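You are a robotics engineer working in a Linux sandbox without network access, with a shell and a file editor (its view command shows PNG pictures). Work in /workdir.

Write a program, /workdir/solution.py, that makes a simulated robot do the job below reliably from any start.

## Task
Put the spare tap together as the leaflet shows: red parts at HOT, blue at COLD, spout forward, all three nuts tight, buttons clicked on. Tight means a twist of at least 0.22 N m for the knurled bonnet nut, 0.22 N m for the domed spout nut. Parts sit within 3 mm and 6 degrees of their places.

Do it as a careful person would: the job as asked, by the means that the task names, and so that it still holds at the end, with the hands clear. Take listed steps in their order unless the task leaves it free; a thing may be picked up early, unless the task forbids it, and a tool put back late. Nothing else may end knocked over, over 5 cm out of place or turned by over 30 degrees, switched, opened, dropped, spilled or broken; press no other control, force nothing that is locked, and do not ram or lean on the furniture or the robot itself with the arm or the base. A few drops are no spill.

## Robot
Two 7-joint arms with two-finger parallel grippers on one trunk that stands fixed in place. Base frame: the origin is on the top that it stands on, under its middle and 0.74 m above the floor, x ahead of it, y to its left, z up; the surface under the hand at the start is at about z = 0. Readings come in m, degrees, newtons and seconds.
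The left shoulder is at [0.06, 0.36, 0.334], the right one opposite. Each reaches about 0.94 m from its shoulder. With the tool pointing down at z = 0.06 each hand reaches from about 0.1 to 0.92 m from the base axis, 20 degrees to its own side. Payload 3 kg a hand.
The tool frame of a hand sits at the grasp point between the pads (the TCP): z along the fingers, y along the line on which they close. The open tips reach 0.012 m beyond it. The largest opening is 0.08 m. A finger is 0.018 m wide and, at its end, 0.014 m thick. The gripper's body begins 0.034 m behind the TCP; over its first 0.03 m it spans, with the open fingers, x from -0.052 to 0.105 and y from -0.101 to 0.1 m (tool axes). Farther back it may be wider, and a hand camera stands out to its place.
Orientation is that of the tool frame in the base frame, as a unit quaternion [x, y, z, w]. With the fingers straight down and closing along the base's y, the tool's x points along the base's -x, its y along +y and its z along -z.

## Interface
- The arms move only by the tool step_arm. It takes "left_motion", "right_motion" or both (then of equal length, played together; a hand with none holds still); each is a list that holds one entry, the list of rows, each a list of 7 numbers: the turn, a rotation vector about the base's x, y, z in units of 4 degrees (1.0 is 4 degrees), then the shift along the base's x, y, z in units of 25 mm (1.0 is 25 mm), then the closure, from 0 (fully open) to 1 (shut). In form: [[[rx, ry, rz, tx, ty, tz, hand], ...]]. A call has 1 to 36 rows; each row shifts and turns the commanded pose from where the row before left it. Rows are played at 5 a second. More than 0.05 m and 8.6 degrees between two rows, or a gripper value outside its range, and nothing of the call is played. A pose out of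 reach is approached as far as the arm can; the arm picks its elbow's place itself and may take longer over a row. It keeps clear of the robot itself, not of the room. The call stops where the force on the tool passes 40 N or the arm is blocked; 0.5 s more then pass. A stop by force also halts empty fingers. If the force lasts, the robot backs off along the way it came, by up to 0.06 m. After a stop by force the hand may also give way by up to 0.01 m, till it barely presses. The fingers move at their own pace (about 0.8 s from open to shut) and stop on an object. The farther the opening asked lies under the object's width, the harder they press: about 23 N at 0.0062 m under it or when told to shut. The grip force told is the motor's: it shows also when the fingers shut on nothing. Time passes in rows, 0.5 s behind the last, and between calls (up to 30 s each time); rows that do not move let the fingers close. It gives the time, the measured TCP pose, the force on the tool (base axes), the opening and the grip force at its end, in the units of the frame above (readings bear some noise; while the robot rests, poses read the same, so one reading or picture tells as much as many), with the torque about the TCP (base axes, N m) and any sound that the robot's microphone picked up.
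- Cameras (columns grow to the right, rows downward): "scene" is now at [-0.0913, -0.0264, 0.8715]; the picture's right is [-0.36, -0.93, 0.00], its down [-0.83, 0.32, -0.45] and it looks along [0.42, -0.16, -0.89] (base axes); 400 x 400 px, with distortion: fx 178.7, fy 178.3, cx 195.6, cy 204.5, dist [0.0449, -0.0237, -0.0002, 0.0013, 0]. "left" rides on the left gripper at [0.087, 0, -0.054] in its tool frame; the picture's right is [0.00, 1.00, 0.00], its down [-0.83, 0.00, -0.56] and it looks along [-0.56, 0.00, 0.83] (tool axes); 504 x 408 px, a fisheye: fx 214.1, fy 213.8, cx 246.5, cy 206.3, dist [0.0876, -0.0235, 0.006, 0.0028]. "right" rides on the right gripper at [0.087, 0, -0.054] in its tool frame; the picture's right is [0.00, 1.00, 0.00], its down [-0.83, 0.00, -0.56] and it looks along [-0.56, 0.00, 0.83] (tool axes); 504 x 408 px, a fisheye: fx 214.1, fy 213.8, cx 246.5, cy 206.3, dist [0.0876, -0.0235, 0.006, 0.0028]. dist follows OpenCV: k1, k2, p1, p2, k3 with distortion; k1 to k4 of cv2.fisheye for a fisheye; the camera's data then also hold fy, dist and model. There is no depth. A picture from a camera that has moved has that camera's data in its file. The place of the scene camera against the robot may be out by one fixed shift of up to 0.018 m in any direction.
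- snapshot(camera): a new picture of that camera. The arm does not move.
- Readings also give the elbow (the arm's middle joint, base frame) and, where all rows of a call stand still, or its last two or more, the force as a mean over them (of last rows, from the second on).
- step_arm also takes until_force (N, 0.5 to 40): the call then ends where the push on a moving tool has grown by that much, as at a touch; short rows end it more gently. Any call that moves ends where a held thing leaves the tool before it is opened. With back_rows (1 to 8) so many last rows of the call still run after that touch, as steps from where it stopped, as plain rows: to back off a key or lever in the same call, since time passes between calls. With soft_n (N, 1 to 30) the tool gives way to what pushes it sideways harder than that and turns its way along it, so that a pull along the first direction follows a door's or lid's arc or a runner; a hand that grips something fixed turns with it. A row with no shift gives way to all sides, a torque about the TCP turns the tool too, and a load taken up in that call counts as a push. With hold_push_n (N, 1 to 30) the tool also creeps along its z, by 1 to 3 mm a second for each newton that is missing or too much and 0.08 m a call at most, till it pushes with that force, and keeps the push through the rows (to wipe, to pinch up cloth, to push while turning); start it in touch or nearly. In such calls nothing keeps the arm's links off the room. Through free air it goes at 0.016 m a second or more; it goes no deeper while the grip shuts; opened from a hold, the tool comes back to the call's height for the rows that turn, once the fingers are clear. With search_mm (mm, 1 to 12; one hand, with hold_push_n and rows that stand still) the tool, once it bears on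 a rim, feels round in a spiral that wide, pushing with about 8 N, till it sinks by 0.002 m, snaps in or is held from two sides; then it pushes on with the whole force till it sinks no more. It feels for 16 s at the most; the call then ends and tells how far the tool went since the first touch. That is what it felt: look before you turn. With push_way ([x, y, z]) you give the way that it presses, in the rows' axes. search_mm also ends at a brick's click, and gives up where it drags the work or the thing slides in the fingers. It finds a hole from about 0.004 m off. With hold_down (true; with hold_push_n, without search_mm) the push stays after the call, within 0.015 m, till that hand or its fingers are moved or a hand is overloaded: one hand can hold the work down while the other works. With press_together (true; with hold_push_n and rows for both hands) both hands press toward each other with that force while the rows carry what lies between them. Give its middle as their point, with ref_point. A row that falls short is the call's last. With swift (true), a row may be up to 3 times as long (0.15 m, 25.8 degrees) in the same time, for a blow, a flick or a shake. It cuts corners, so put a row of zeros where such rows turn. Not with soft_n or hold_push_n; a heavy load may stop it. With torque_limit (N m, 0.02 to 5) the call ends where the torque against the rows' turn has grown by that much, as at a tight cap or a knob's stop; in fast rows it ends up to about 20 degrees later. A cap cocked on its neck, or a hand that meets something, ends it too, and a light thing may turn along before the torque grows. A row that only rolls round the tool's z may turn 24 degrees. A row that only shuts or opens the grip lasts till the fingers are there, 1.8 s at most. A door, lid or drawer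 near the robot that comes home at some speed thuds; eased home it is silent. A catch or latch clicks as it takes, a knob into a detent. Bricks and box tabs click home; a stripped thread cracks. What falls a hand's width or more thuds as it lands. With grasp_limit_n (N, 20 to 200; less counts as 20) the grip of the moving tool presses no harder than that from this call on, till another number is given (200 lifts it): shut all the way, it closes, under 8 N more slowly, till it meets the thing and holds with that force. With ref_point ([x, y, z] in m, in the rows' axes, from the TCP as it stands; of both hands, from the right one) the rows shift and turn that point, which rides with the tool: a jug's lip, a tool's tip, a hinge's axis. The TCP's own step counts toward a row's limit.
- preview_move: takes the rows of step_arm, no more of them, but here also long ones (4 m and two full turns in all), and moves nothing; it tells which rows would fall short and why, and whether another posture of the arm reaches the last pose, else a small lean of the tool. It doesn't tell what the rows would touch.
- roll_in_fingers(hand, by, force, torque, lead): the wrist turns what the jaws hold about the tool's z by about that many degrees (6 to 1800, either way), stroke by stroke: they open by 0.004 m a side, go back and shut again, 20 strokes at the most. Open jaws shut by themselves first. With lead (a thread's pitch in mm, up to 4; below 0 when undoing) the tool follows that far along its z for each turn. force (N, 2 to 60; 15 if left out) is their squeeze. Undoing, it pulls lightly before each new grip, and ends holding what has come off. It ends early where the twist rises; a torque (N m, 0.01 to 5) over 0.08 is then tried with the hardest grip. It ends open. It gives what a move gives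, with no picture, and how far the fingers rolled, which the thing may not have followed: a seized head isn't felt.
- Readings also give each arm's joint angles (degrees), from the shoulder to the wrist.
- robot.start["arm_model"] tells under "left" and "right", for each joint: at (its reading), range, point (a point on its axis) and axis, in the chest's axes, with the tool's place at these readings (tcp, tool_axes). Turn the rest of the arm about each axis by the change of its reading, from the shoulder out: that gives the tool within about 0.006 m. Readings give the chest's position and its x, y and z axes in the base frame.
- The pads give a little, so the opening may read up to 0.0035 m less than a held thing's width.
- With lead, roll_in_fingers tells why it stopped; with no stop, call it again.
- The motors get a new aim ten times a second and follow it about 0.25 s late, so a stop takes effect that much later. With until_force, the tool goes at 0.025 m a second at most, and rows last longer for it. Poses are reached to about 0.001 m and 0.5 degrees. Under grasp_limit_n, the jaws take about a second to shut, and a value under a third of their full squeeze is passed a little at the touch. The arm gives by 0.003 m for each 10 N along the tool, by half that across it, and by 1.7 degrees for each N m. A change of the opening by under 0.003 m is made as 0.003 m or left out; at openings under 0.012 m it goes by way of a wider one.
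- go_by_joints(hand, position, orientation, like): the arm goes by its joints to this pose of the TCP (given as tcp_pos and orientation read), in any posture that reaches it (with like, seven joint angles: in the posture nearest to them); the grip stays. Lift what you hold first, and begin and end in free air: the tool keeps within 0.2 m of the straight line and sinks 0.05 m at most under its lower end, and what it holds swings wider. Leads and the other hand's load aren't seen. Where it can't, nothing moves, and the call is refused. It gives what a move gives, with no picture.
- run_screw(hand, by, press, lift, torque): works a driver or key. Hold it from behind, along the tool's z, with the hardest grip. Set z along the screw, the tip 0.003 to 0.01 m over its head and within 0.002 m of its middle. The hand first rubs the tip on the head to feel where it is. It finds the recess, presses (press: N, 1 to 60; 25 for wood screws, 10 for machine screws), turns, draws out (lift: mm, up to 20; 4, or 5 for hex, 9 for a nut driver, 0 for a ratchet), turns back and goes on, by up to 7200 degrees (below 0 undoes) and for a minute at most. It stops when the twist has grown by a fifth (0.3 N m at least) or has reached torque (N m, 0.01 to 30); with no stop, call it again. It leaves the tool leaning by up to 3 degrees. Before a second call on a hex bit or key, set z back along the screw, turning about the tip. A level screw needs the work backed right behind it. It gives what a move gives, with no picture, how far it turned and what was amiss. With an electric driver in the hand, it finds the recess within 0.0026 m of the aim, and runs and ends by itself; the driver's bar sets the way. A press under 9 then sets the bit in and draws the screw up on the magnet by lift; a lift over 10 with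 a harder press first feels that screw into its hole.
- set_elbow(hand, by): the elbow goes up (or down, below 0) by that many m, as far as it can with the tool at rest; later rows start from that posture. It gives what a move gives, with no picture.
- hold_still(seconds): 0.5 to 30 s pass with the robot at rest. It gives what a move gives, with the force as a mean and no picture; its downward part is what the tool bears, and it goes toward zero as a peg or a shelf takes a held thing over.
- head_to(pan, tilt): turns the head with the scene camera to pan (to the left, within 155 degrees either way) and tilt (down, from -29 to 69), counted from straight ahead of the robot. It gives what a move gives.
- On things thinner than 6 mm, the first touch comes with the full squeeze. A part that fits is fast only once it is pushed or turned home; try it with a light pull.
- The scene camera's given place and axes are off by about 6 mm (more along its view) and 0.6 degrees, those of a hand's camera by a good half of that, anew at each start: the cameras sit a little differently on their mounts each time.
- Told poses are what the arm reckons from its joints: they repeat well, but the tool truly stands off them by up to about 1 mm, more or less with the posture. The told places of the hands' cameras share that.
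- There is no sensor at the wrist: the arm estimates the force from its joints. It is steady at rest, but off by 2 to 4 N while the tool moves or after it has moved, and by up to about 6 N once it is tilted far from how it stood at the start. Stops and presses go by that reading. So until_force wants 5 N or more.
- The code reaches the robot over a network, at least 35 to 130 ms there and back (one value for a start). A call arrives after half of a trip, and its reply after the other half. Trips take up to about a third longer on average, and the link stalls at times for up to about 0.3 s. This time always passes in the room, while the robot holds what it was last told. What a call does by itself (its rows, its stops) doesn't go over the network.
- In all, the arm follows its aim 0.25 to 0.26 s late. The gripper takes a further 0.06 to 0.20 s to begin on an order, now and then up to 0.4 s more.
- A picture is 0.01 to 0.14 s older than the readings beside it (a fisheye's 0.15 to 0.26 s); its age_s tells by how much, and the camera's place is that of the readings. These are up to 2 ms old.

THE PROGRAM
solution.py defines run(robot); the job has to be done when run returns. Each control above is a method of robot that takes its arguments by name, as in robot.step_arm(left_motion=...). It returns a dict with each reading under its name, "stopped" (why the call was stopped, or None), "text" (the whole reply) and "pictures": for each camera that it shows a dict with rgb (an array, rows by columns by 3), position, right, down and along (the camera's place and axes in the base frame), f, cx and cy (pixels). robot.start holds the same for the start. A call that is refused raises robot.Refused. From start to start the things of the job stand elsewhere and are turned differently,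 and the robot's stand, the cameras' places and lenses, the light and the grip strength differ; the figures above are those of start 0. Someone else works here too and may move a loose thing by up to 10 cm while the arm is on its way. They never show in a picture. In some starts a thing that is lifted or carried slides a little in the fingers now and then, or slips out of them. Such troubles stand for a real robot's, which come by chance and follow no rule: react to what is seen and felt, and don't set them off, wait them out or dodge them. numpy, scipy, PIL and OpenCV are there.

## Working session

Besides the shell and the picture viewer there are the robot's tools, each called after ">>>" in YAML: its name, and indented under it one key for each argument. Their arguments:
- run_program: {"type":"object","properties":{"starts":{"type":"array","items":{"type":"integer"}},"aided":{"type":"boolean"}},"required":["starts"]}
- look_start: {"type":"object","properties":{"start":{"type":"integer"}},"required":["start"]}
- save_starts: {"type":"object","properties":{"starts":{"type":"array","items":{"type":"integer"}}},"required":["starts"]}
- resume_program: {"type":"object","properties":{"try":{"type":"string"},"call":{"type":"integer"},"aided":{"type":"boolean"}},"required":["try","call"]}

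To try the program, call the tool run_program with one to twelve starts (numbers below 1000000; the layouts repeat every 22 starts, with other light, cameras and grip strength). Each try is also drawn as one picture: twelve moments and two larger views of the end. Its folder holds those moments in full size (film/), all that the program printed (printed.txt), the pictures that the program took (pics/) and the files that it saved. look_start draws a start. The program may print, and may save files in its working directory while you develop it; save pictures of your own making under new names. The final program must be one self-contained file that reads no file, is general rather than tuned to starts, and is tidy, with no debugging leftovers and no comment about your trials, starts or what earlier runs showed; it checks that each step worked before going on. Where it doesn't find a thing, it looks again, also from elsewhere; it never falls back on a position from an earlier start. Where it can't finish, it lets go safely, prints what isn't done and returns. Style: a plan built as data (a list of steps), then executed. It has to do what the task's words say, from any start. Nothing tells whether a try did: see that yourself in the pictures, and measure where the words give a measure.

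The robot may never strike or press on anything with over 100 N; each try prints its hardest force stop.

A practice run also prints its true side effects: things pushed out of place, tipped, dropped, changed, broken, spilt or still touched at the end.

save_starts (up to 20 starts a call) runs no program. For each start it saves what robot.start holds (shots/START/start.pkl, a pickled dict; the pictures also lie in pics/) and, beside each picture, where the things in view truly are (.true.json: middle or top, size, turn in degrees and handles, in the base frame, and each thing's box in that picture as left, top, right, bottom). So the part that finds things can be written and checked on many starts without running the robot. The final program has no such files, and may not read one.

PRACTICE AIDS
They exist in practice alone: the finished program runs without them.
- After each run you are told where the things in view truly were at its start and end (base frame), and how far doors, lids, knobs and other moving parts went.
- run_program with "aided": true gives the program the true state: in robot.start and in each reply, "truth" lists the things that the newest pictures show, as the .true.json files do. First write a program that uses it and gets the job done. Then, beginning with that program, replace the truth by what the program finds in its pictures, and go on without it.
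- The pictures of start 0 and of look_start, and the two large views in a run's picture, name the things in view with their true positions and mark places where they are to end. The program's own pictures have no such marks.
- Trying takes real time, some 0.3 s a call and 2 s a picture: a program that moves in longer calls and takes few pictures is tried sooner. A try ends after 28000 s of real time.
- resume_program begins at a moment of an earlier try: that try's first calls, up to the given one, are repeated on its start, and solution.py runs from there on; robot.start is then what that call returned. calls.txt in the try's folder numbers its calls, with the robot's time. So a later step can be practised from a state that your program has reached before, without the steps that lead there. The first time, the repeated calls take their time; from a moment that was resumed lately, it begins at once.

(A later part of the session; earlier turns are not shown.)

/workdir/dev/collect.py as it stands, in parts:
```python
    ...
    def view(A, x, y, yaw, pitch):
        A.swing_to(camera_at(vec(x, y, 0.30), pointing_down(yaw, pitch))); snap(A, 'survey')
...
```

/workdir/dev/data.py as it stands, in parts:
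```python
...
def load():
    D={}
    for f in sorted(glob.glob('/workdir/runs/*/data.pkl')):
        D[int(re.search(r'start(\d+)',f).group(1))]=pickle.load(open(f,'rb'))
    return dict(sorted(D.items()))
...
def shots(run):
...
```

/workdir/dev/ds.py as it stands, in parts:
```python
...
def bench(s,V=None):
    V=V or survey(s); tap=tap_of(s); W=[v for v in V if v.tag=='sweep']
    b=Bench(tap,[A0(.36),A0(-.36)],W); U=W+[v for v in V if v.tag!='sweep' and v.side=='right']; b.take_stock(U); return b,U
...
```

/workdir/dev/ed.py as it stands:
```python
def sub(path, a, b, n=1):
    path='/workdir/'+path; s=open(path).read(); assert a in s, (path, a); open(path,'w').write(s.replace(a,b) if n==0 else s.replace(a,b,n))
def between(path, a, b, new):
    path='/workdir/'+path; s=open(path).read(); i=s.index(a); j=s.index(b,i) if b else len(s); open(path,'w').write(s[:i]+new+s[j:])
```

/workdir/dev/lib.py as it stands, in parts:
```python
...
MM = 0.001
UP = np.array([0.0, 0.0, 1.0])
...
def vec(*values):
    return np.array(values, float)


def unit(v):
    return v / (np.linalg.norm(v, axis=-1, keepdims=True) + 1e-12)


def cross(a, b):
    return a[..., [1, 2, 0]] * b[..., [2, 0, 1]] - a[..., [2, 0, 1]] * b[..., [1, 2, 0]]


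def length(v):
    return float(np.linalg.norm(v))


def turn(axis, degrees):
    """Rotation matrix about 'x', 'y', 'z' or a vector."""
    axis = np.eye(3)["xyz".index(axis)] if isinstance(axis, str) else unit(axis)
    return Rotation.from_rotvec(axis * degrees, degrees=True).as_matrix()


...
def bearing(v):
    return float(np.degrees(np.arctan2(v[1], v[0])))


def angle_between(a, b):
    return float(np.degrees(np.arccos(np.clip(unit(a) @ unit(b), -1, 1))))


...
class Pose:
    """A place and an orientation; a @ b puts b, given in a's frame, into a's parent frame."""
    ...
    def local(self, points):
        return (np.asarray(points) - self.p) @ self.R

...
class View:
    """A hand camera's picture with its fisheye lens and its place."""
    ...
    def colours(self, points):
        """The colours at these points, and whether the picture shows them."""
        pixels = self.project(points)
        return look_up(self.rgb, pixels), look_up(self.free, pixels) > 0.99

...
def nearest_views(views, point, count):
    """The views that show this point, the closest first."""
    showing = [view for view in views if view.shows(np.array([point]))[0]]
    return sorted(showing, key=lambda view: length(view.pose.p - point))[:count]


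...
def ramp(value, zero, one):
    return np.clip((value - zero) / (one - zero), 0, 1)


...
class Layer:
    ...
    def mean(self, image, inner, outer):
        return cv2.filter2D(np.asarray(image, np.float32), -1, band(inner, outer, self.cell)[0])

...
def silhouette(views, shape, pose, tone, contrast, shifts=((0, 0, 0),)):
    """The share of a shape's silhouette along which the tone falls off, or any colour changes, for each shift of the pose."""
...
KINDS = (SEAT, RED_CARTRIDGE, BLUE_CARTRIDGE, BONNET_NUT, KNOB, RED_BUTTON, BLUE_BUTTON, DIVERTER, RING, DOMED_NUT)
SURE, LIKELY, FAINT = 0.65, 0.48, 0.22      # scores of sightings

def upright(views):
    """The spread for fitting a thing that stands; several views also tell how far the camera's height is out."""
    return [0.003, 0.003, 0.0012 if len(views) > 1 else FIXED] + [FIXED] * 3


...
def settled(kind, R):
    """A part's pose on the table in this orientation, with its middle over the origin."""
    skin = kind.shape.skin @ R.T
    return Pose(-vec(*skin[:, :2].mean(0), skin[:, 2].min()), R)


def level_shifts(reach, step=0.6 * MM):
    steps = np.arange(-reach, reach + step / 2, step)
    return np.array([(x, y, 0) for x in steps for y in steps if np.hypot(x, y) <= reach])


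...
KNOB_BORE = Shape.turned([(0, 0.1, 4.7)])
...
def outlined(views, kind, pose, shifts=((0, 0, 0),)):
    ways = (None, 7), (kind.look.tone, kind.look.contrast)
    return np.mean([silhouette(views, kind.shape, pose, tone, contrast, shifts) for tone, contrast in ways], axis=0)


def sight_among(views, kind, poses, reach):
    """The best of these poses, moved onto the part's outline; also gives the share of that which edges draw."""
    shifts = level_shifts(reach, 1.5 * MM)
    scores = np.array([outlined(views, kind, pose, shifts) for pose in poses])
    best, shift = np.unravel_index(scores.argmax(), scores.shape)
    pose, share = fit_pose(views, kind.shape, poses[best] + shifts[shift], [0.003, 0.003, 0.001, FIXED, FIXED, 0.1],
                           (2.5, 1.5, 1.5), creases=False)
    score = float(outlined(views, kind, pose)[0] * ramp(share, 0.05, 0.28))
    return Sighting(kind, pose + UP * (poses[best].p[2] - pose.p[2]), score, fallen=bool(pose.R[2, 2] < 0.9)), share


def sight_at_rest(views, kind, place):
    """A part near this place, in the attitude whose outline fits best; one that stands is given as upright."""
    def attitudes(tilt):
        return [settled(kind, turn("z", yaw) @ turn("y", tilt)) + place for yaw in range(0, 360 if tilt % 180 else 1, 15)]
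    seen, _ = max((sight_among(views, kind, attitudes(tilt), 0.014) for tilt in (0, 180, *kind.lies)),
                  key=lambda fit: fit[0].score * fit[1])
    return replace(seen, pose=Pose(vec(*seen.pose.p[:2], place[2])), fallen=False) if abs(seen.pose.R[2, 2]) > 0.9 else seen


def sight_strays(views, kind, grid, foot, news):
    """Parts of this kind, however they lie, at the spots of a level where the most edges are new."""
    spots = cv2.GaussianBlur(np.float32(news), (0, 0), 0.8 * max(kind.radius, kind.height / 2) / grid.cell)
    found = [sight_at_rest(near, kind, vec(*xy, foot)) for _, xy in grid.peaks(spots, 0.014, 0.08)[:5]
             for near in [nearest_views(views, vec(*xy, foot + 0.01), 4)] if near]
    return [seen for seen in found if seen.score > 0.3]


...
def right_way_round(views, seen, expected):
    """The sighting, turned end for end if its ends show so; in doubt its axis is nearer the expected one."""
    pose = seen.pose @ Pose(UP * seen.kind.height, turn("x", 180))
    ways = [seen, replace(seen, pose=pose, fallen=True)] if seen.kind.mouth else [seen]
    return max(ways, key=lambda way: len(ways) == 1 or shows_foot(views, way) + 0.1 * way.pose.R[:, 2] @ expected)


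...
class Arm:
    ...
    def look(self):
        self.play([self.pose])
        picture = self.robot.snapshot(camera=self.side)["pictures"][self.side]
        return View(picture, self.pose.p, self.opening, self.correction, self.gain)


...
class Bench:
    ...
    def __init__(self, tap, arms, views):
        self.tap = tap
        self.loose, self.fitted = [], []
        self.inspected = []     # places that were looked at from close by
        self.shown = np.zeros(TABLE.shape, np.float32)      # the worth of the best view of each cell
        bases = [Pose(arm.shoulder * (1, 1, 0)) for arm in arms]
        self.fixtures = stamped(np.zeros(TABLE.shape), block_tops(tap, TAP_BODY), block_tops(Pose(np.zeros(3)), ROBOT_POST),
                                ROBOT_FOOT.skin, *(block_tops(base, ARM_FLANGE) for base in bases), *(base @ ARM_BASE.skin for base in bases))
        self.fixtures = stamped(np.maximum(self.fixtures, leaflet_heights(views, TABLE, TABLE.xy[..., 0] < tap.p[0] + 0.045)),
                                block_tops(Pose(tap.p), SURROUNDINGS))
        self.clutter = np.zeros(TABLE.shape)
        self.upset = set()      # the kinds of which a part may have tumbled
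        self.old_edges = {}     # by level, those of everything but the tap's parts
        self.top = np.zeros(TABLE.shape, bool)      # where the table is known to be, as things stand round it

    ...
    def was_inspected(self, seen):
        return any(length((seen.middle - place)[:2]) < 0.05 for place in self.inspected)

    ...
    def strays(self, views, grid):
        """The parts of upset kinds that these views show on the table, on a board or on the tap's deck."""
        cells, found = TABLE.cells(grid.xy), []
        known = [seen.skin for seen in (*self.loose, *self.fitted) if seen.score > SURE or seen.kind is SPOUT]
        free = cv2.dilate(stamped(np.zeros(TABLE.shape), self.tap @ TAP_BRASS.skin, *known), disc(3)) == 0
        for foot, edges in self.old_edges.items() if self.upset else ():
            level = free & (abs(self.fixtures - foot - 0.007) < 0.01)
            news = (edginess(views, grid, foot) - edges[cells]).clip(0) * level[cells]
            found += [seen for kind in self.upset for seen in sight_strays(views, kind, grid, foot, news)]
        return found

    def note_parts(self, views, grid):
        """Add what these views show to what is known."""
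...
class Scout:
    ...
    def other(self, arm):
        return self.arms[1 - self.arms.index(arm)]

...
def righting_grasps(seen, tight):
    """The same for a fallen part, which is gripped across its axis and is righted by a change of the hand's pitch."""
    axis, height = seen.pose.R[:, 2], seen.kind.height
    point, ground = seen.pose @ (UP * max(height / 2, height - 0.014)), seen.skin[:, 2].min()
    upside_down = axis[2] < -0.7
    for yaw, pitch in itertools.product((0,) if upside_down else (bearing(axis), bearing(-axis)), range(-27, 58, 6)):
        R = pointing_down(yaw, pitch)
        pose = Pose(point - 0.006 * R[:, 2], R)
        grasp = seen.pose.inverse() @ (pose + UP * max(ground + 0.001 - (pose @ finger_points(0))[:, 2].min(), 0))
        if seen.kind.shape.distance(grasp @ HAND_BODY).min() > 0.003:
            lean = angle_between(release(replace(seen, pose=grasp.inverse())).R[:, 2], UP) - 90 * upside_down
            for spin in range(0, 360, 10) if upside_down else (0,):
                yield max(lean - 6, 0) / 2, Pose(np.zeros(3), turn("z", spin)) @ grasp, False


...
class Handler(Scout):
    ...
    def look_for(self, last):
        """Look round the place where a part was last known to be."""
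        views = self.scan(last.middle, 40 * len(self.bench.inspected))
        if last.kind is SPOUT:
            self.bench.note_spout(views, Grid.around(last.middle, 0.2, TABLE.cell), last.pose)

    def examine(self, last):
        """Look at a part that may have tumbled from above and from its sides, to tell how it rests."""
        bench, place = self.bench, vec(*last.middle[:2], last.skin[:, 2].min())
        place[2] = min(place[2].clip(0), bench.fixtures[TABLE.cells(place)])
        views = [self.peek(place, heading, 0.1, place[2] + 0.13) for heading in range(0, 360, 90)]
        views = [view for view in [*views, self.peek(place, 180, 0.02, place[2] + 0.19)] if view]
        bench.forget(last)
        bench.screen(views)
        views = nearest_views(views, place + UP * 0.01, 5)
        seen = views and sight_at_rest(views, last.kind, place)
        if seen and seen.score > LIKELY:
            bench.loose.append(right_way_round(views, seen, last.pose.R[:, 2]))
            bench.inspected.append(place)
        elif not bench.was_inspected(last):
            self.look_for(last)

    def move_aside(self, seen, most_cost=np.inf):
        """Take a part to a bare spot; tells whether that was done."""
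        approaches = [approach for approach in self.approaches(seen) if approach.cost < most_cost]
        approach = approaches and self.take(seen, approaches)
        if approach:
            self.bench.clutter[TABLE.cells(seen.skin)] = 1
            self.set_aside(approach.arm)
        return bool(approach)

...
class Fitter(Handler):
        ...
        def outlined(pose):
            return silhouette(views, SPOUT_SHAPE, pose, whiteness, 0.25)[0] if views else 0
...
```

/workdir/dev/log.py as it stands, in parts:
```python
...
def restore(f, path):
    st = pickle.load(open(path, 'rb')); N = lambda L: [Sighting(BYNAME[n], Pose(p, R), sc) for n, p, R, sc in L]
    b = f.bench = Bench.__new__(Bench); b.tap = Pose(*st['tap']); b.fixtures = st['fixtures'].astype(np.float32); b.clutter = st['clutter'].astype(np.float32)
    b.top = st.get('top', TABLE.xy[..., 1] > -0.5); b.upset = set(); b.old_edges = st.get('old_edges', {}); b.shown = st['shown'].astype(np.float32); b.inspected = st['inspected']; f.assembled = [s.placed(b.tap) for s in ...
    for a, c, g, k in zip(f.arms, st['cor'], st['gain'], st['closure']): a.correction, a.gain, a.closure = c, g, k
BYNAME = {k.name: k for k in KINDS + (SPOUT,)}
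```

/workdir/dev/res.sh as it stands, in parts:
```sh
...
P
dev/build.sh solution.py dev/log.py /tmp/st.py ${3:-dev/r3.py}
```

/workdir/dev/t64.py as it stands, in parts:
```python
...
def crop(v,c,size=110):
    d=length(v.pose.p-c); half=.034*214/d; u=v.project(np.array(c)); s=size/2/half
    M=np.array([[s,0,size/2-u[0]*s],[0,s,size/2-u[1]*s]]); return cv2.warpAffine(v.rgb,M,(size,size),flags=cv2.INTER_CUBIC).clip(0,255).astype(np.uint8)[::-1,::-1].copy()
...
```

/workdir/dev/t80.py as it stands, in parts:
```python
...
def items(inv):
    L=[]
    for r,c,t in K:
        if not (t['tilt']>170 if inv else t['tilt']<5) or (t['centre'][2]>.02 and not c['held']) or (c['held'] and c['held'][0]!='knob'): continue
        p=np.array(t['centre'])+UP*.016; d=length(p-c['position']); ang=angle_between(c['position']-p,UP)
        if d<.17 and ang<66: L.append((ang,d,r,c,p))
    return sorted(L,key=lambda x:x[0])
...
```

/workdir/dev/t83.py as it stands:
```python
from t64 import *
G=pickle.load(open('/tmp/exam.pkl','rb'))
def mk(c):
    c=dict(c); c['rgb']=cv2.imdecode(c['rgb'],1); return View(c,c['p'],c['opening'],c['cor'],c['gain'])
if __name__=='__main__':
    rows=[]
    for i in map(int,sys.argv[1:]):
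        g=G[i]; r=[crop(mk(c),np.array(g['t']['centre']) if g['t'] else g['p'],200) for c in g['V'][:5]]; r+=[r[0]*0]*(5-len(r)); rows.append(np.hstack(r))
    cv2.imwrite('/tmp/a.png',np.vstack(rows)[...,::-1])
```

```bash
cd /workdir; cat > /tmp/e2.py <<'EOF'
from ed import *
D='src/d_tumbled.py'
between(D,'def sight_at_rest','def sight_strays','''def sight_at_rest(views, kind, place, reach=0.014, step=15):
    """A part near this place, in the attitude whose outline fits best; one that stands is given as upright."""
    def attitudes(tilt):
        return [settled(kind, turn("z", yaw) @ turn("y", tilt)) + place for yaw in range(0, 360 if tilt % 180 else 1, step)]
    seen, _ = max((sight_among(views, kind, attitudes(tilt), reach) for tilt in (0, 180, *kind.lies)),
                  key=lambda fit: fit[0].score * fit[1])
    return replace(seen, pose=Pose(vec(*seen.pose.p[:2], place[2])), fallen=False) if abs(seen.pose.R[2, 2]) > 0.9 else seen


''')
EOF
PYTHONPATH=dev python /tmp/e2.py; dev/build.sh dev/lib.py; cd dev; export OMP_NUM_THREADS=1 OPENBLAS_NUM_THREADS=1; cat > t85.py <<'EOF'
from t83 import *
import time
k=int(sys.argv[1]); out=[]
for i,g in enumerate(G):
    if i%2!=k or not g['V']: continue
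    kind=BYNAME[g['kind']]; V=[mk(c) for c in g['V']]; place=g['p']*(1,1,0)+UP*(0.03 if g['p'][2]>.034 else 0)
    V=nearest_views(V,place+UP*.01,5)
    if not V: continue
    t0=time.time(); R=[]
    for tilt in (0,180,*kind.lies):
        P=[settled(kind, turn("z", yaw) @ turn("y", tilt)) + place for yaw in range(0, 360 if tilt % 180 else 1, 8)]
        s,share=sight_among(V,kind,P,.024); R.append((tilt,float(outlined(V,kind,s.pose)[0]),share,s.middle,s.pose.R[:,2]))
    out.append(dict(i=i,kind=g['kind'],t=g['t'],scan=g['scan'],res=g['res'],R=R,dt=time.time()-t0,n=len(V),run=g['run']))
pickle.dump(out,open(f'/tmp/t85_{k}.pkl','wb'))
EOF
time (python t85.py 0 & python t85.py 1; wait)
cat > t86.py <<'EOF'
import pickle,numpy as np
O=sorted(sum((pickle.load(open(f'/tmp/t85_{k}.pkl','rb')) for k in (0,1)),[]),key=lambda o:(o['kind'],o['t'] is None))
import itertools
for (kind,junk),L in itertools.groupby(O,key=lambda o:(o['kind'],o['t'] is None)):
    s=''
    for o in L:
        b=max(o['R'],key=lambda r:r[1]*min(max((r[2]-.05)/.23,0),1)*r[2])
        s+=' %d:%.2f/%.2f'%(o['i'],b[1],b[2])
        if not junk:
            d=np.linalg.norm((b[3]-o['t']['centre'])[:2])*1000; ok=abs(min(b[0],180-b[0])-min(o['t']['tilt'],180-o['t']['tilt']))<15
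            if d>4 or not ok: s+='(d%.0f t%d/%d)'%(d,b[0],o['t']['tilt'])
    print(kind,'JUNK' if junk else '',s)
print(np.mean([o['dt'] for o in O]))
EOF
python t86.py
```

```text
bearing ring   30:0.89/0.47 64:0.84/0.45 108:0.84/0.45 63:0.87/0.36
bonnet nut   0:0.88/0.48 2:0.69/0.35 4:0.91/0.44 6:0.81/0.48 8:0.52/0.27 22:0.90/0.44 54:0.89/0.44 110:0.70/0.29 112:0.67/0.30 1:0.45/0.18(d25 t90/0) 3:0.50/0.23 7:0.71/0.35 11:0.93/0.39 21:0.80/0.39 99:0.77/0.34 111:0.63/0.38 113:0.73/0.39
bonnet nut JUNK  20:0.47/0.16 98:0.19/0.08 19:0.31/0.11
diverter   36:0.93/0.24 70:0.55/0.16(d7 t180/131) 74:0.57/0.14(d5 t90/131) 5:0.89/0.35 35:0.93/0.34 37:0.81/0.30
diverter JUNK  72:0.47/0.12 76:0.38/0.18 78:0.28/0.13 80:0.44/0.16 82:0.61/0.14 84:0.23/0.09 86:0.33/0.15 88:0.30/0.19 90:0.37/0.10 69:0.38/0.16 71:0.29/0.08 73:0.45/0.13 75:0.47/0.16 77:0.28/0.14 79:0.50/0.13 81:0.50/0.17 83:0.56/0.16 85:0.59/0.23 87:0.38/0.16 89:0.57/0.14 91:0.41/0.14
domed nut   100:0.77/0.33 23:0.83/0.28 55:0.91/0.39 101:0.62/0.29
knob   12:0.87/0.25 14:0.64/0.18 16:0.85/0.24 38:0.87/0.25 40:0.82/0.22 42:0.82/0.20 92:0.82/0.20 94:0.75/0.19 96:0.87/0.21 9:0.83/0.26 13:0.65/0.17 15:0.63/0.16 39:0.77/0.22 41:0.80/0.18 43:0.74/0.21 45:0.71/0.19 93:0.76/0.22 97:0.83/0.24
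knob JUNK  18:0.32/0.08 44:0.76/0.21 46:0.39/0.11 48:0.44/0.11 50:0.42/0.17 52:0.25/0.09 17:0.32/0.13 47:0.32/0.09 49:0.44/0.15 51:0.30/0.08 53:0.33/0.11 95:0.68/0.19
red button   24:0.88/0.30 56:0.82/0.28 58:0.80/0.22 60:0.74/0.26 102:0.94/0.37 57:0.83/0.45 59:0.85/0.23
red cartridge   10:0.91/0.35 32:0.85/0.30(d8 t100/100) 34:0.91/0.36 66:0.83/0.26(d6 t100/100) 68:0.85/0.24 31:0.86/0.32(d7 t100/100) 33:0.86/0.29(d8 t100/100) 65:0.82/0.29(d8 t100/100) 67:0.83/0.27(d7 t100/100) 109:0.89/0.28(d7 t100/100)
rubber seat   28:0.64/0.30 27:0.89/0.34 29:0.85/0.34 103:0.72/0.28
rubber seat JUNK  26:0.60/0.20 62:0.42/0.24 104:0.33/0.12 106:0.52/0.29 25:0.52/0.16 61:0.46/0.25 105:0.51/0.17 107:0.45/0.13
5.543865657689278
real	5m24.005s
user	10m31.704s
sys	0m2.567s
```

```bash
cd /workdir; cat > /tmp/e3.py <<'EOF'
from ed import *
D='src/d_tumbled.py'; J='src/j_handle.py'; H='src/h_bench.py'
sub(D,'ramp(share, 0.05, 0.28))','ramp(share, 0.05, kind.look.crisp))')
between(J,'        seen = views and sight_at_rest','    def move_aside','''        seen = views and sight_at_rest(views, last.kind, place, 0.024, 8)
        if seen and seen.score > 0.54:
            bench.loose.append(right_way_round(views, seen, last.pose.R[:, 2]))
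            bench.inspected.append(place)
        elif last.score > CERTAIN:
            bench.loose.append(replace(last, fallen=True, examined=True))
        else:
            bench.false_alarms.append(last)
            if not bench.was_inspected(last):
                self.look_for(last)

''')
sub(J,'''to tell how it rests."""''','''to tell how it rests.

        One that is there for certain but does not show how it rests counts as fallen, and so is set down anew.
        """''')
sub(J,'''    upside_down = axis[2] < -0.7
    for yaw, pitch in itertools.product((0,) if upside_down else''','''    stands, upside_down = abs(axis[2]) > 0.7, axis[2] < -0.7
    for yaw, pitch in itertools.product((0,) if stands else''')
sub(J,'range(0, 360, 10) if upside_down else (0,)','range(0, 360, 10) if stands else (0,)')
sub(H,'''        self.old_edges = {}''','''        self.false_alarms = []  # sightings of tumbled parts that a close look did not bear out
        self.old_edges = {}''')
sub(H,'''        return found

    def note_parts''','''        return [seen for seen in found if seen.score > CERTAIN
                or not any(other.kind is seen.kind and length(other.middle - seen.middle) < 0.012 for other in self.false_alarms)]

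    def note_parts''')
sub('src/d_parts.py','SURE, LIKELY, FAINT = 0.65, 0.48, 0.22      # scores of sightings','CERTAIN, SURE, LIKELY, FAINT = 0.72, 0.65, 0.48, 0.22       # scores of sightings')
sub('dev/log.py',"b.upset = set();","b.upset = set(); b.false_alarms = [];")
EOF
PYTHONPATH=dev python /tmp/e3.py; dev/build.sh dev/lib.py; cd dev; grep -n "upset" fake.py | cut -c1-150;  python - <<'EOF'
from t83 import *
for i,g in enumerate(G):
    if g['kind']=='knob' and (g['t'] or g['res']!='None'): print(i,g['run'][2:],g['t'] and (g['t']['tilt'],g['t']['yaw']),len(g['V']),end=' | ')
EOF
```

```text
58:    b.loose=[Sighting(BYNAME[n],Pose(p,R),sc) for n,p,R,sc in st['loose']]; b.fitted=[]; b.upset=set(); b.old_edges={}; b.top=st.get('top',TABLE.xy
72:    b.upset=set(); b.old_edges={}; b.top=st['top']; b.shown=st['shown'].astype(np.float32); b.inspected=st['inspected']; f.assembled=[s.placed(b.ta
9 8_start27 (0, 96.0) 3 | 12 8_start28 (0, 50.0) 5 | 13 8_start28 (90, -89.0) 5 | 14 8_start28 (90, -89.0) 7 | 15 8_start28 (90, -89.0) 5 | 16 9_start44 (90, -32.0) 5 | 38 9_start44 (90, -22.0) 5 | 39 9_start44 (90, -14.0) 7 | 40 9_start44 (0, -164.0) 5 | 41 9_start44 (180, 138.0) 5 | 42 9_start52 (90, 0.0) 5 | 43 9_start52 (180, -165.0) 5 | 44 9_start52 None 6 | 45 9_start52 (90, 119.0) 6 | 92 9_start53 (90, -60.0) 5 | 93 9_start53 (180, -132.0) 5 | 94 9_start53 (180, -132.0) 5 | 95 9_start53 None 7 | 96 9_start53 (90, 150.0) 4 | 97 9_start53 (0, 93.0) 5 | 
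```

```bash
cd /workdir/dev; sed -i 's/b.upset=set();/b.upset=set(); b.false_alarms=[];/' fake.py; cat > t87.py <<'EOF'
from t83 import *
def face(v,c,size=200,half=.012):
    # ortho picture of the plane through c
    s=np.linspace(-half,half,size); toward=unit((v.pose.p-c)*(1,1,0)); side=cross(UP,toward)
    P=c+s[:,None,None]*toward+s[None,:,None]*side
    return v.colours(P)[0].clip(0,255).astype(np.uint8)
if __name__=='__main__':
    rows=[]
    for i in (41,43,93,40,97,12):
        g=G[i]; c=np.array(g['t']['centre'])+UP*.016; r=[face(mk(x),c,160) for x in g['V'][:5]]; r+=[r[0]*0]*(5-len(r))
        r+=[crop(mk(x),np.array(g['t']['centre']),160) for x in (g['V'][0],g['V'][2],g['V'][-1])]
        rows.append(np.hstack(r))
    cv2.imwrite('/tmp/a.png',np.vstack(rows)[...,::-1])
EOF
python t87.py
```

```text
(no output)
```

View /tmp/a.png

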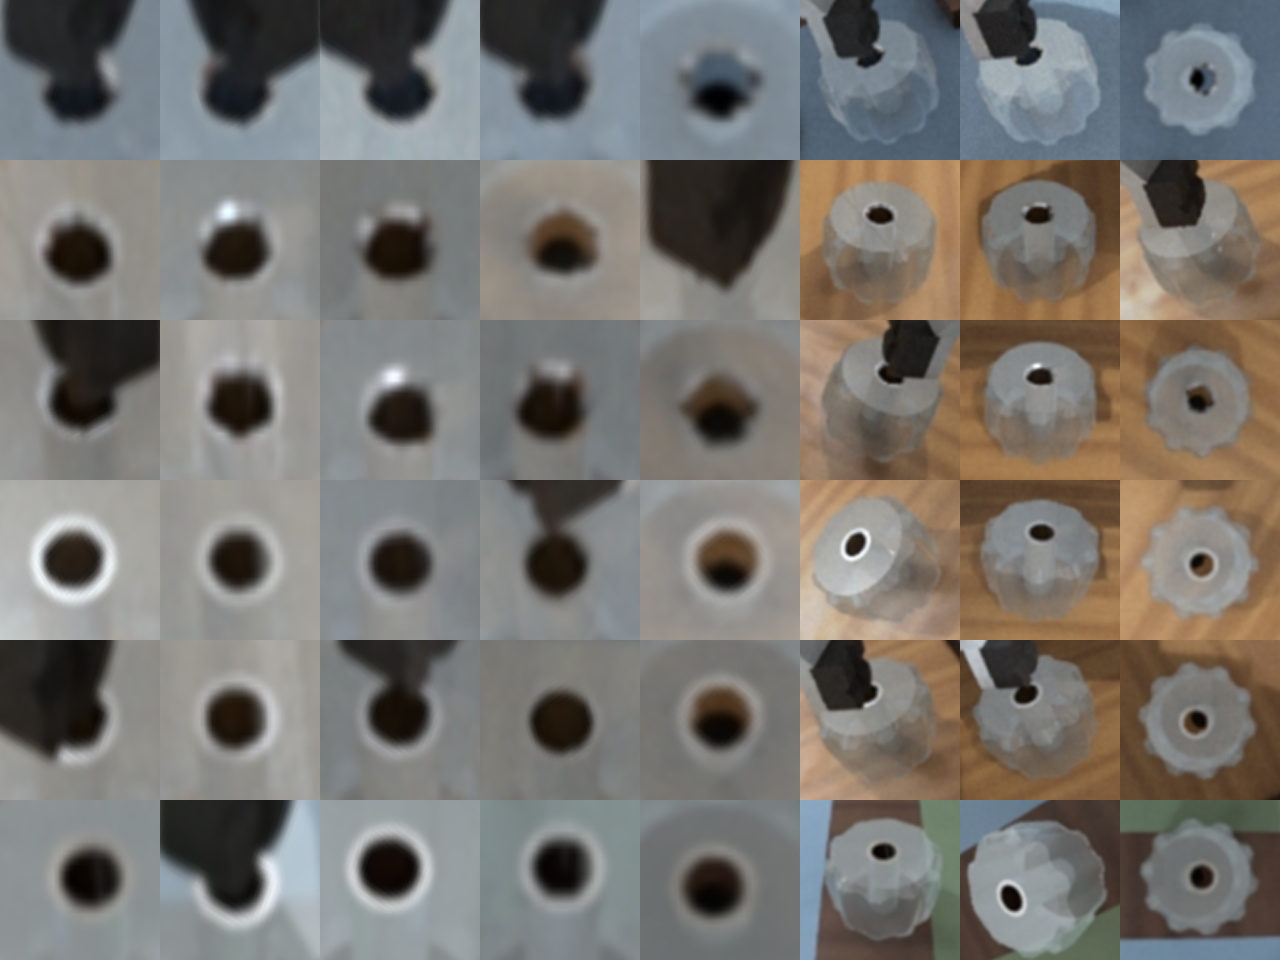

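```bash
cd /workdir/dev; cat t80.py | head -24; export OMP_NUM_THREADS=1; cat > t88.py <<'EOF'
# collect views of knob ends: (is_foot, angle, dist, shot, pose with z pointing into the knob)
from t83 import *
out=[]
def ends(t):
    tilt=t['tilt']; ax=turn('z',t['yaw']-90)@turn('y',tilt)@UP; c=np.array(t['centre'])
    R=turn('z',t['yaw']-90)@turn('y',tilt)
    return [(1,Pose(c-ax*.016,R)),(0,Pose(c+ax*.016,R@turn('x',180)))]
for d in sorted(glob.glob('/workdir/runs/04[2-9]*')):
    if not os.path.exists(d+'/shots.pkl'): continue
    f=open(d+'/shots.pkl','rb'); n=collections.Counter()
    while True:
        try: c=pickle.load(f)
        except EOFError: break
        if c['step'] is None or c['held']: continue
        for t in c['truth']:
            if 'acrylic' in t['name'] and t['centre'][2]<.03:
                for foot,P in ends(t):
                    a=angle_between(P.p-c['position'],P.R[:,2]); dist=length(P.p-c['position'])
                    if a<66 and dist<.19:
                        key=(foot,t['tilt']//45); n[key]+=1
                        if foot or t['tilt']>45 or n[key]<12: out.append(dict(run=d[-11:],foot=foot,a=a,d=dist,c={k:v for k,v in c.items() if k!='truth'},P=(P.p,P.R),tilt=t['tilt']))
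pickle.dump(out,open('/tmp/ends.pkl','wb'))
print(collections.Counter((o['foot'],round(o['tilt']/90)*90) for o in out))
EOF
sed -i '2a import os' t88.py; python t88.py; rm -f /tmp/knob2.pkl /tmp/knobs.pkl; sed -n '/^class View/,/^class Grid/p' ../src/b_view.py | head -90
```

```text
from t79 import *
def face(v,p,half=.011,n=110):
    g=np.linspace(-half,half,n); a=unit((p-v.pose.p)*(1,1,0)); b=cross(UP,a)
    return v.colours(p-g[:,None,None]*a-g[None,:,None]*b)[0].clip(0,255).astype(np.uint8)
def items(inv):
    L=[]
    for r,c,t in K:
        if not (t['tilt']>170 if inv else t['tilt']<5) or (t['centre'][2]>.02 and not c['held']) or (c['held'] and c['held'][0]!='knob'): continue
        p=np.array(t['centre'])+UP*.016; d=length(p-c['position']); ang=angle_between(c['position']-p,UP)
        if d<.17 and ang<66: L.append((ang,d,r,c,p))
    return sorted(L,key=lambda x:x[0])
if __name__=='__main__':
  rows=[]
  for inv in (1,0):
    L=items(inv); print(len(L)); n=20 if inv else 40; L=[L[int(i*len(L)/n)] for i in range(n)] if len(L)>n else L
    r=[]
    for ang,d,run,c,p in L:
        im=face(mk(c),p).copy(); cv2.putText(im,'%d %d'%(ang,d*1000),(1,10),0,.35,(255,255,0),1); r.append(im)
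    r+=[r[0]*0]*(-len(r)%10); rows+=[np.hstack(r[i:i+10]) for i in range(0,len(r),10)]
  cv2.imwrite('/tmp/a.png',np.vstack(rows)[...,::-1])
Counter({(0, 0): 295, (0, 90): 47, (1, 90): 34, (1, 180): 31})
class View:
    """A hand camera's picture with its fisheye lens and its place."""

    def __init__(self, picture, tool_place, opening, correction, gain):
        axes = np.array([picture[k] for k in ("right", "down", "along")], float).T
        self.tool = Pose(tool_place, axes @ CAMERA_MOUNT.R.T)
        self.told = self.tool @ CAMERA_MOUNT
        self.focus = vec(picture["f"], picture["fy"])
        self.middle = vec(picture["cx"], picture["cy"])
        self.lens = np.append(np.array(picture["dist"], float)[::-1], 1.0)
        self.raw = cv2.GaussianBlur(np.asarray(picture["rgb"], np.float32), (0, 0), 0.6)
        self.balance(gain)
        self.correct(correction)
        self._find_free_pixels(opening)
        self.in_sight = np.ones(TABLE.shape, bool)      # the cells that nothing is known to hide

    def balance(self, gain):
        self.rgb = self.raw * np.asarray(gain, np.float32)

    def correct(self, correction):
        """Apply the camera's offset from its told place, given in its own frame."""
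        self.pose = self.told @ Pose(np.zeros(3)).nudged(correction)

    def from_the_tool(self):
        """The same view with the tool's frame for its base, as it sees what the hand holds."""
        view = copy.copy(self)
        view.pose = self.tool.inverse() @ self.pose
        return view

    def _pixels(self, q):
        radial = np.hypot(q[..., 0], q[..., 1]) + 1e-12
        theta = np.minimum(np.arctan2(radial, q[..., 2]), 1.5)
        scale = theta * np.polyval(self.lens, theta * theta) / radial
        return self.middle + self.focus * q[..., :2] * scale[..., None]

    def project(self, points):
        return self._pixels(self.pose.local(points))

    def _find_free_pixels(self, opening):
        """Free is 1 where the picture shows the room, 0 on the hand and outside the lens."""
        free = np.zeros(self.rgb.shape[:2], np.uint8)
        radius = self.focus[0] * FIELD_OF_VIEW * np.polyval(self.lens, FIELD_OF_VIEW ** 2)
        cv2.circle(free, tuple(int(v) for v in self.middle), int(radius), 1, -1)
        free[:2] = free[-2:] = free[:, :2] = free[:, -2:] = 0
        self.free = free.astype(np.float32)
        boxes = hand_boxes(opening)
        self.blank(self.tool @ np.concatenate([box_points(*box, 3 * MM) for box in (*boxes[:2], *boxes[-6:])]))

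    def blank(self, points):
        """Ignore what lies behind these points."""
        cover = np.zeros(self.free.shape, np.uint8)
        u, v = np.rint(self.project(points)).astype(int).T
        inside = (u >= 0) & (u < cover.shape[1]) & (v >= 0) & (v < cover.shape[0])
        cover[v[inside], u[inside]] = 1
        self.free[cv2.erode(cv2.dilate(cover, disc(8)), disc(5)) > 0] = 0

    def colours(self, points):
        """The colours at these points, and whether the picture shows them."""
        pixels = self.project(points)
        return look_up(self.rgb, pixels), look_up(self.free, pixels) > 0.99

    def worth(self, points):
        """A weight that is high where the view is near and steep."""
        sight = self.pose.p - points
        return np.maximum(sight[..., 2], 0) ** 3 / np.square(sight).sum(-1) ** 2.5

    def shows(self, points):
        """Whether the picture shows what stands at these points, where on the table something may hide it."""
        return self.colours(points)[1] & (self.in_sight[TABLE.cells(points)] | (points[..., 2] > 0.05))


def nearest_views(views, point, count):
    """The views that show this point, the closest first."""
    showing = [view for view in views if view.shows(np.array([point]))[0]]
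    return sorted(showing, key=lambda view: length(view.pose.p - point))[:count]


class Grid:
```

```bash
cd /workdir/dev; export OMP_NUM_THREADS=1; cat > t89.py <<'EOF'
from t64 import *
E=pickle.load(open('/tmp/ends.pkl','rb'))
def mk(c):
    c=dict(c); c['rgb']=cv2.imdecode(c['rgb'],1); return View(c,c['p'],c['opening'],c['cor'],c['gain'])
RAYS=np.array([turn('z',a)[:,0] for a in range(0,360,10)])
def polar(view,pose):
    shifts = level_shifts(0.004, 0.3 * MM) @ pose.R.T
    sc=silhouette([view], KNOB_BORE, pose, brightness, -1.0, shifts)
    face = pose + shifts[sc.argmax()]
    if not view.colours(face@(RAYS*.008))[1].all(): return None
    S=level_shifts(0.0012,0.12*MM); radii=np.arange(3.6,7.3,.4)
    col=view.colours(face@(np.multiply.outer(radii*MM,RAYS)+S[:,None,None]))[0]
    return col.mean(-1),sc.max()
if __name__=='__main__':
    out=[]
    for e in E:
        v=mk(e['c']); r=polar(v,Pose(*e['P']))
        if r: out.append(dict(e,c=None,g=r[0].astype(np.float32),sc=r[1]))
    pickle.dump(out,open('/tmp/t89.pkl','wb')); print(len(out))
EOF
python t89.py; cat > t90.py <<'EOF'
import pickle,numpy as np
O=pickle.load(open('/tmp/t89.pkl','rb'))
np.set_printoptions(precision=2,suppress=True,linewidth=200)
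def m1(g):
    l=np.log(g+15); s=np.sqrt(l.var(2).mean(1)); return s.min()
def m2(g):
    l=np.log(g+15); s=np.sqrt(l.var(2).mean(1)); i=s.argmin(); return s[i]/(l[i,-1].mean()-l[i,0].mean()+.05)
def m3(g):
    l=np.log(g+15); d=l-np.roll(l,18,2); s=np.sqrt((d**2).mean((1,2))); i=s.argmin(); return s[i]
def m4(g):  # high angular frequencies only
    l=np.log(g+15); i=np.sqrt(l.var(2).mean(1)).argmin(); F=np.abs(np.fft.rfft(l[i],axis=1))/18; return np.sqrt((F[:,3:]**2).sum(1).mean())
def m5(g):
    l=np.log(g+15); i=np.sqrt(l.var(2).mean(1)).argmin(); F=np.abs(np.fft.rfft(l[i],axis=1))/18; return np.sqrt((F[:,3:]**2).sum(1).mean())/(l[i].mean(1).max()-l[i,0].mean()+.2)
def m6(g):
    l=np.log(g+15); i=np.sqrt(l.var(2).mean(1)).argmin(); F=np.abs(np.fft.rfft(l[i],axis=1))/18; return np.sqrt((F[3:,1:]**2).sum(1).mean())
for m in (m1,m2,m3,m4,m5,m6):
    print(m.__name__)
    for lo,hi,dl,dh in ((0,25,0,.19),(25,56,0,.15),(25,56,.15,.19),(56,66,0,.19)):
        s=''
        for foot in (1,0):
            x=np.array([m(o['g']) for o in O if o['foot']==foot and lo<=o['a']<hi and dl<o['d']<dh and o['sc']>.25])*10
            if len(x): s+=f" n{len(x)} {np.percentile(x,[0,10,50,90] if foot else [50,90,97,100])}"
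        print('  ',lo,hi,dl,s)
EOF
python t90.py
```

```text
259
m1
   0 25 0  n9 [0.99 1.07 1.18 1.41] n38 [0.86 1.72 2.58 2.64]
   25 56 0  n28 [0.67 0.88 1.52 2.23] n78 [0.72 1.94 2.2  2.37]
   25 56 0.15  n45 [0.58 0.87 0.91 0.99]
   56 66 0  n12 [1.43 1.54 1.78 2.66] n39 [0.96 1.38 1.54 1.6 ]
m2
   0 25 0  n9 [1.06 1.12 1.33 1.77] n38 [0.89 2.27 3.37 6.18]
   25 56 0  n28 [0.68 0.86 1.21 1.75] n78 [0.6  1.77 2.   2.19]
   25 56 0.15  n45 [0.6  0.79 1.03 1.21]
   56 66 0  n12 [1.62 1.67 1.98 2.68] n39 [0.83 1.37 1.44 1.49]
m3
   0 25 0  n9 [1.3  1.49 1.89 2.28] n38 [1.41 3.35 4.65 4.93]
   25 56 0  n28 [1.17 1.41 1.77 2.1 ] n78 [0.92 1.72 1.96 2.94]
   25 56 0.15  n45 [0.68 0.97 1.3  1.45]
   56 66 0  n12 [1.41 1.49 1.68 2.27] n39 [0.98 1.68 2.01 2.09]
m4
   0 25 0  n9 [0.78 1.   1.11 1.5 ] n38 [0.54 0.81 1.08 1.32]
   25 56 0  n28 [0.47 0.67 1.32 1.61] n78 [0.49 0.95 1.2  1.26]
   25 56 0.15  n45 [0.4  0.55 0.6  0.74]
   56 66 0  n12 [1.11 1.18 1.29 1.6 ] n39 [0.56 1.08 1.18 1.37]
m5
   0 25 0  n9 [0.7  0.94 1.09 1.38] n38 [0.45 0.75 1.06 1.22]
   25 56 0  n28 [0.41 0.56 0.87 1.18] n78 [0.32 0.75 0.91 1.08]
   25 56 0.15  n45 [0.32 0.4  0.54 0.73]
   56 66 0  n12 [1.08 1.15 1.19 1.6 ] n39 [0.42 0.86 1.11 1.22]
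m6
   0 25 0  n9 [1.3  1.34 1.68 1.99] n38 [0.92 1.56 1.98 2.51]
   25 56 0  n28 [0.92 1.05 1.56 2.55] n78 [0.65 2.28 2.52 2.55]
   25 56 0.15  n45 [0.54 0.84 1.09 1.29]
   56 66 0  n12 [1.71 1.74 1.93 3.35] n39 [0.85 1.81 1.93 2.09]
```

```bash
cd /workdir/dev; export OMP_NUM_THREADS=1; cat > t91.py <<'EOF'
from t89 import *
O=pickle.load(open('/tmp/t89.pkl','rb'))
key=lambda e:(e['run'],round(e['a'],3),round(e['d'],5))
C={key(e):e for e in E}
def m4(g):
    l=np.log(g+15); i=np.sqrt(l.var(2).mean(1)).argmin(); F=np.abs(np.fft.rfft(l[i],axis=1))/18; return np.sqrt((F[:,3:]**2).sum(1).mean())
def face(o,n=106,half=.011):
    e=C[key(o)]; v=mk(e['c']); P=Pose(*e['P']); g=np.linspace(-half,half,n); w=v.pose.p-P.p; a=unit(w-(w@P.R[:,2])*P.R[:,2]); b=cross(P.R[:,2],a)
    im=v.colours(P.p+g[:,None,None]*a-g[None,:,None]*b)[0].clip(0,255).astype(np.uint8).copy(); cv2.putText(im,'%d %d %.2f'%(o['a'],o['d']*1000,m4(o['g'])*10),(1,10),0,.35,(255,255,0),1); return im
rows=[]
for foot,sgn in ((0,-1),(1,1)):
    L=sorted((o for o in O if o['foot']==foot and o['sc']>.25),key=lambda o:sgn*m4(o['g']))[:36]
    r=[face(o) for o in L]; rows+=[np.hstack(r[i:i+12]) for i in range(0,36,12)]
cv2.imwrite('/tmp/a.png',np.vstack(rows)[...,::-1])
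EOF
python t91.py
```

```text
(no output)
```

View /tmp/a.png

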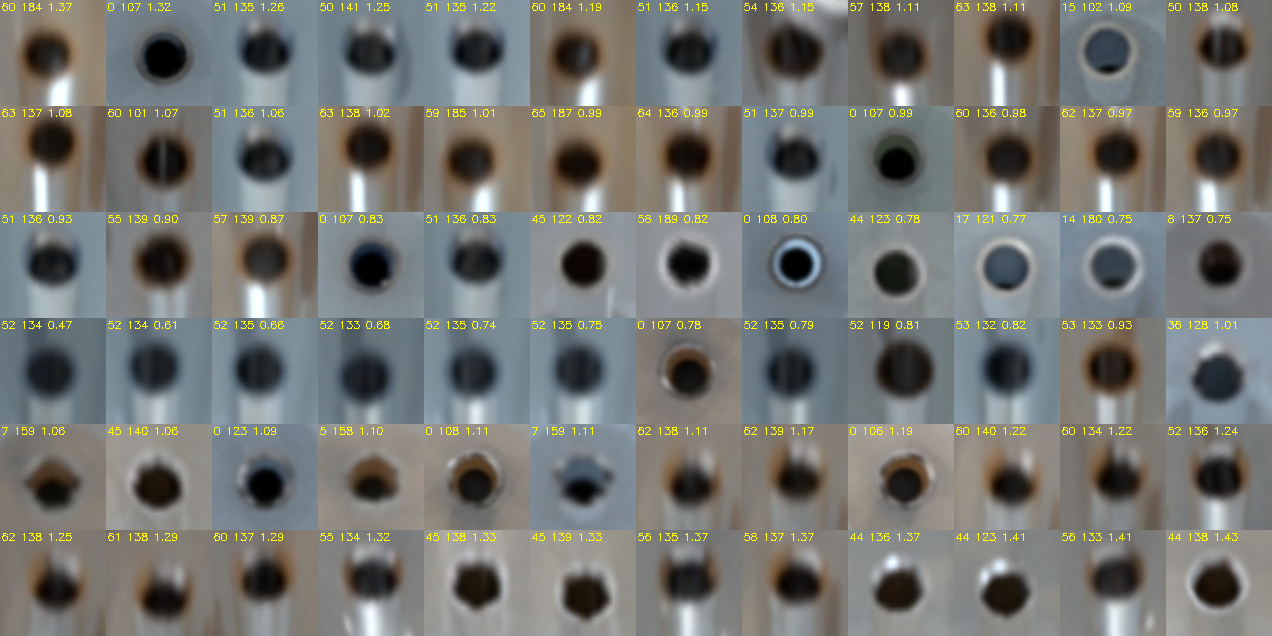

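```bash
cd /workdir/dev; export OMP_NUM_THREADS=1; cat > t92.py <<'EOF'
from t89 import *
def squat(view,pose):
    shifts = level_shifts(0.004, 0.3 * MM) @ pose.R.T
    sc=silhouette([view], KNOB_BORE, pose, brightness, -1.0, shifts)
    face = pose + shifts[sc.argmax()]
    spots=level_shifts(0.0075,0.25*MM)
    col,ok=view.colours(face@Pose(np.zeros(3),turn('z',bearing(face.local(view.pose.p))))@spots)
    if not ok.all() or sc.max()<.25: return None
    g=col.mean(-1); r=np.linalg.norm(spots,axis=1); dark,light=np.median(g[r<.003]),np.median(g[r>.0055])
    out=[]
    for lo,hi in ((.4,.6),(.6,.8),(.2,.4)):
        w=np.clip((hi-(g-dark)/(light-dark))/(hi-lo),0,1)
        C=np.cov(spots[:,:2].T,aweights=w); out.append(np.sqrt(C[1,1]/C[0,0]))
    return out+[np.sqrt(C[1,1])*2000]
G=collections.defaultdict(list)
for e in E:
    if e['a']<30: continue
    r=squat(mk(e['c']),Pose(*e['P']))
    if r: G[(e['foot'],int(round(e['tilt']/90)*90),e['run'],tuple((e['P'][0][:2]*20).round()) if e['tilt']>45 else 0)].append((e['a'],e['d']*1000,*r))
np.set_printoptions(precision=2,suppress=True,linewidth=200)
up=[]
for k in sorted(G):
    A=np.array(G[k])
    if k[:2]==(0,0): up.append(A)
    else: print(k[:3],len(A),'a%.0f'%A[:,0].mean(),A[:5,2],A[:5,3],np.median(A[:,4:],0))
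up=np.concatenate(up)
for lo,hi,d in ((30,52,150),(30,52,200),(52,66,200)):
    s=(up[:,0]>=lo)&(up[:,0]<hi)&(up[:,1]<d); print(lo,hi,d,s.sum(),np.percentile(up[s,2:],[0,10,50,90,100],axis=0).T.ravel())
EOF
python t92.py
```

```text
(0, 90, '048_start28') 8 a52 [1.3  1.26 1.3  1.23 1.32] [1.34 1.26 1.28 1.22 1.29] [1.34 4.98]
(0, 90, '049_start44') 4 a57 [1.04 1.05 1.06 1.17] [1.04 1.04 1.04 1.17] [1.11 4.95]
(0, 90, '049_start44') 1 a64 [0.99] [0.94] [1.06 4.04]
(0, 90, '049_start52') 4 a61 [1.11 1.06 1.08 1.06] [1.11 1.06 1.03 1.14] [1.15 4.62]
(0, 90, '049_start52') 9 a61 [1.34 1.06 1.02 1.05 1.02] [1.32 1.03 0.98 1.01 0.98] [1.12 4.48]
(0, 90, '049_start53') 1 a60 [1.01] [0.97] [1.08 4.19]
(0, 90, '049_start53') 1 a58 [1.07] [1.08] [1.11 4.7 ]
(1, 90, '045_start19') 1 a52 [1.05] [1.03] [1.08 5.69]
(1, 90, '045_start19') 1 a52 [1.47] [1.44] [1.51 5.69]
(1, 90, '048_start28') 7 a52 [1.02 1.   1.02 1.   1.03] [0.96 0.95 0.97 0.96 0.98] [1.08 4.65]
(1, 90, '048_start28') 1 a53 [1.] [0.98] [1.04 4.57]
(1, 90, '049_start44') 1 a53 [1.28] [1.28] [1.32 4.86]
(1, 90, '049_start44') 1 a56 [1.31] [1.28] [1.38 5.24]
(1, 90, '049_start44') 2 a56 [1.55 1.41] [1.53 1.38] [1.53 5.27]
(1, 90, '049_start52') 8 a61 [1.15 1.25 1.13 1.19 1.32] [1.09 1.22 1.09 1.14 1.24] [1.29 4.29]
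(1, 90, '049_start52') 1 a54 [1.07] [1.05] [1.13 4.9 ]
(1, 90, '049_start53') 1 a59 [1.52] [1.58] [1.54 5.02]
(1, 90, '049_start53') 1 a61 [1.16] [1.11] [1.25 4.36]
(1, 180, '042_start17') 1 a45 [1.16] [1.16] [1.16 4.86]
(1, 180, '049_start44') 1 a37 [1.07] [1.08] [1.08 4.85]
(1, 180, '049_start52') 4 a45 [1.07 1.13 1.14 1.09] [1.03 1.12 1.16 1.07] [1.13 4.44]
(1, 180, '049_start52') 5 a45 [1.02 1.04 1.09 1.13 1.18] [0.97 1.   1.09 1.13 1.18] [1.11 4.38]
(1, 180, '049_start53') 4 a45 [1.04 1.13 1.12 1.12] [1.   1.12 1.11 1.09] [1.15 4.52]
30 52 150 63 [0.95 0.96 1.01 1.02 1.06 0.94 0.95 0.99 1.   1.08 0.94 0.97 1.02 1.05 1.1  3.77 3.97 4.26 4.56 4.7 ]
30 52 200 96 [0.95 0.97 1.01 1.03 1.06 0.94 0.95 0.99 1.01 1.09 0.94 0.99 1.03 1.07 1.1  3.72 3.92 4.21 4.53 4.7 ]
52 66 200 32 [0.95 0.99 1.04 1.06 1.08 0.88 0.93 0.98 1.   1.02 1.01 1.05 1.11 1.15 1.2  3.57 3.68 4.02 4.38 4.51]
```

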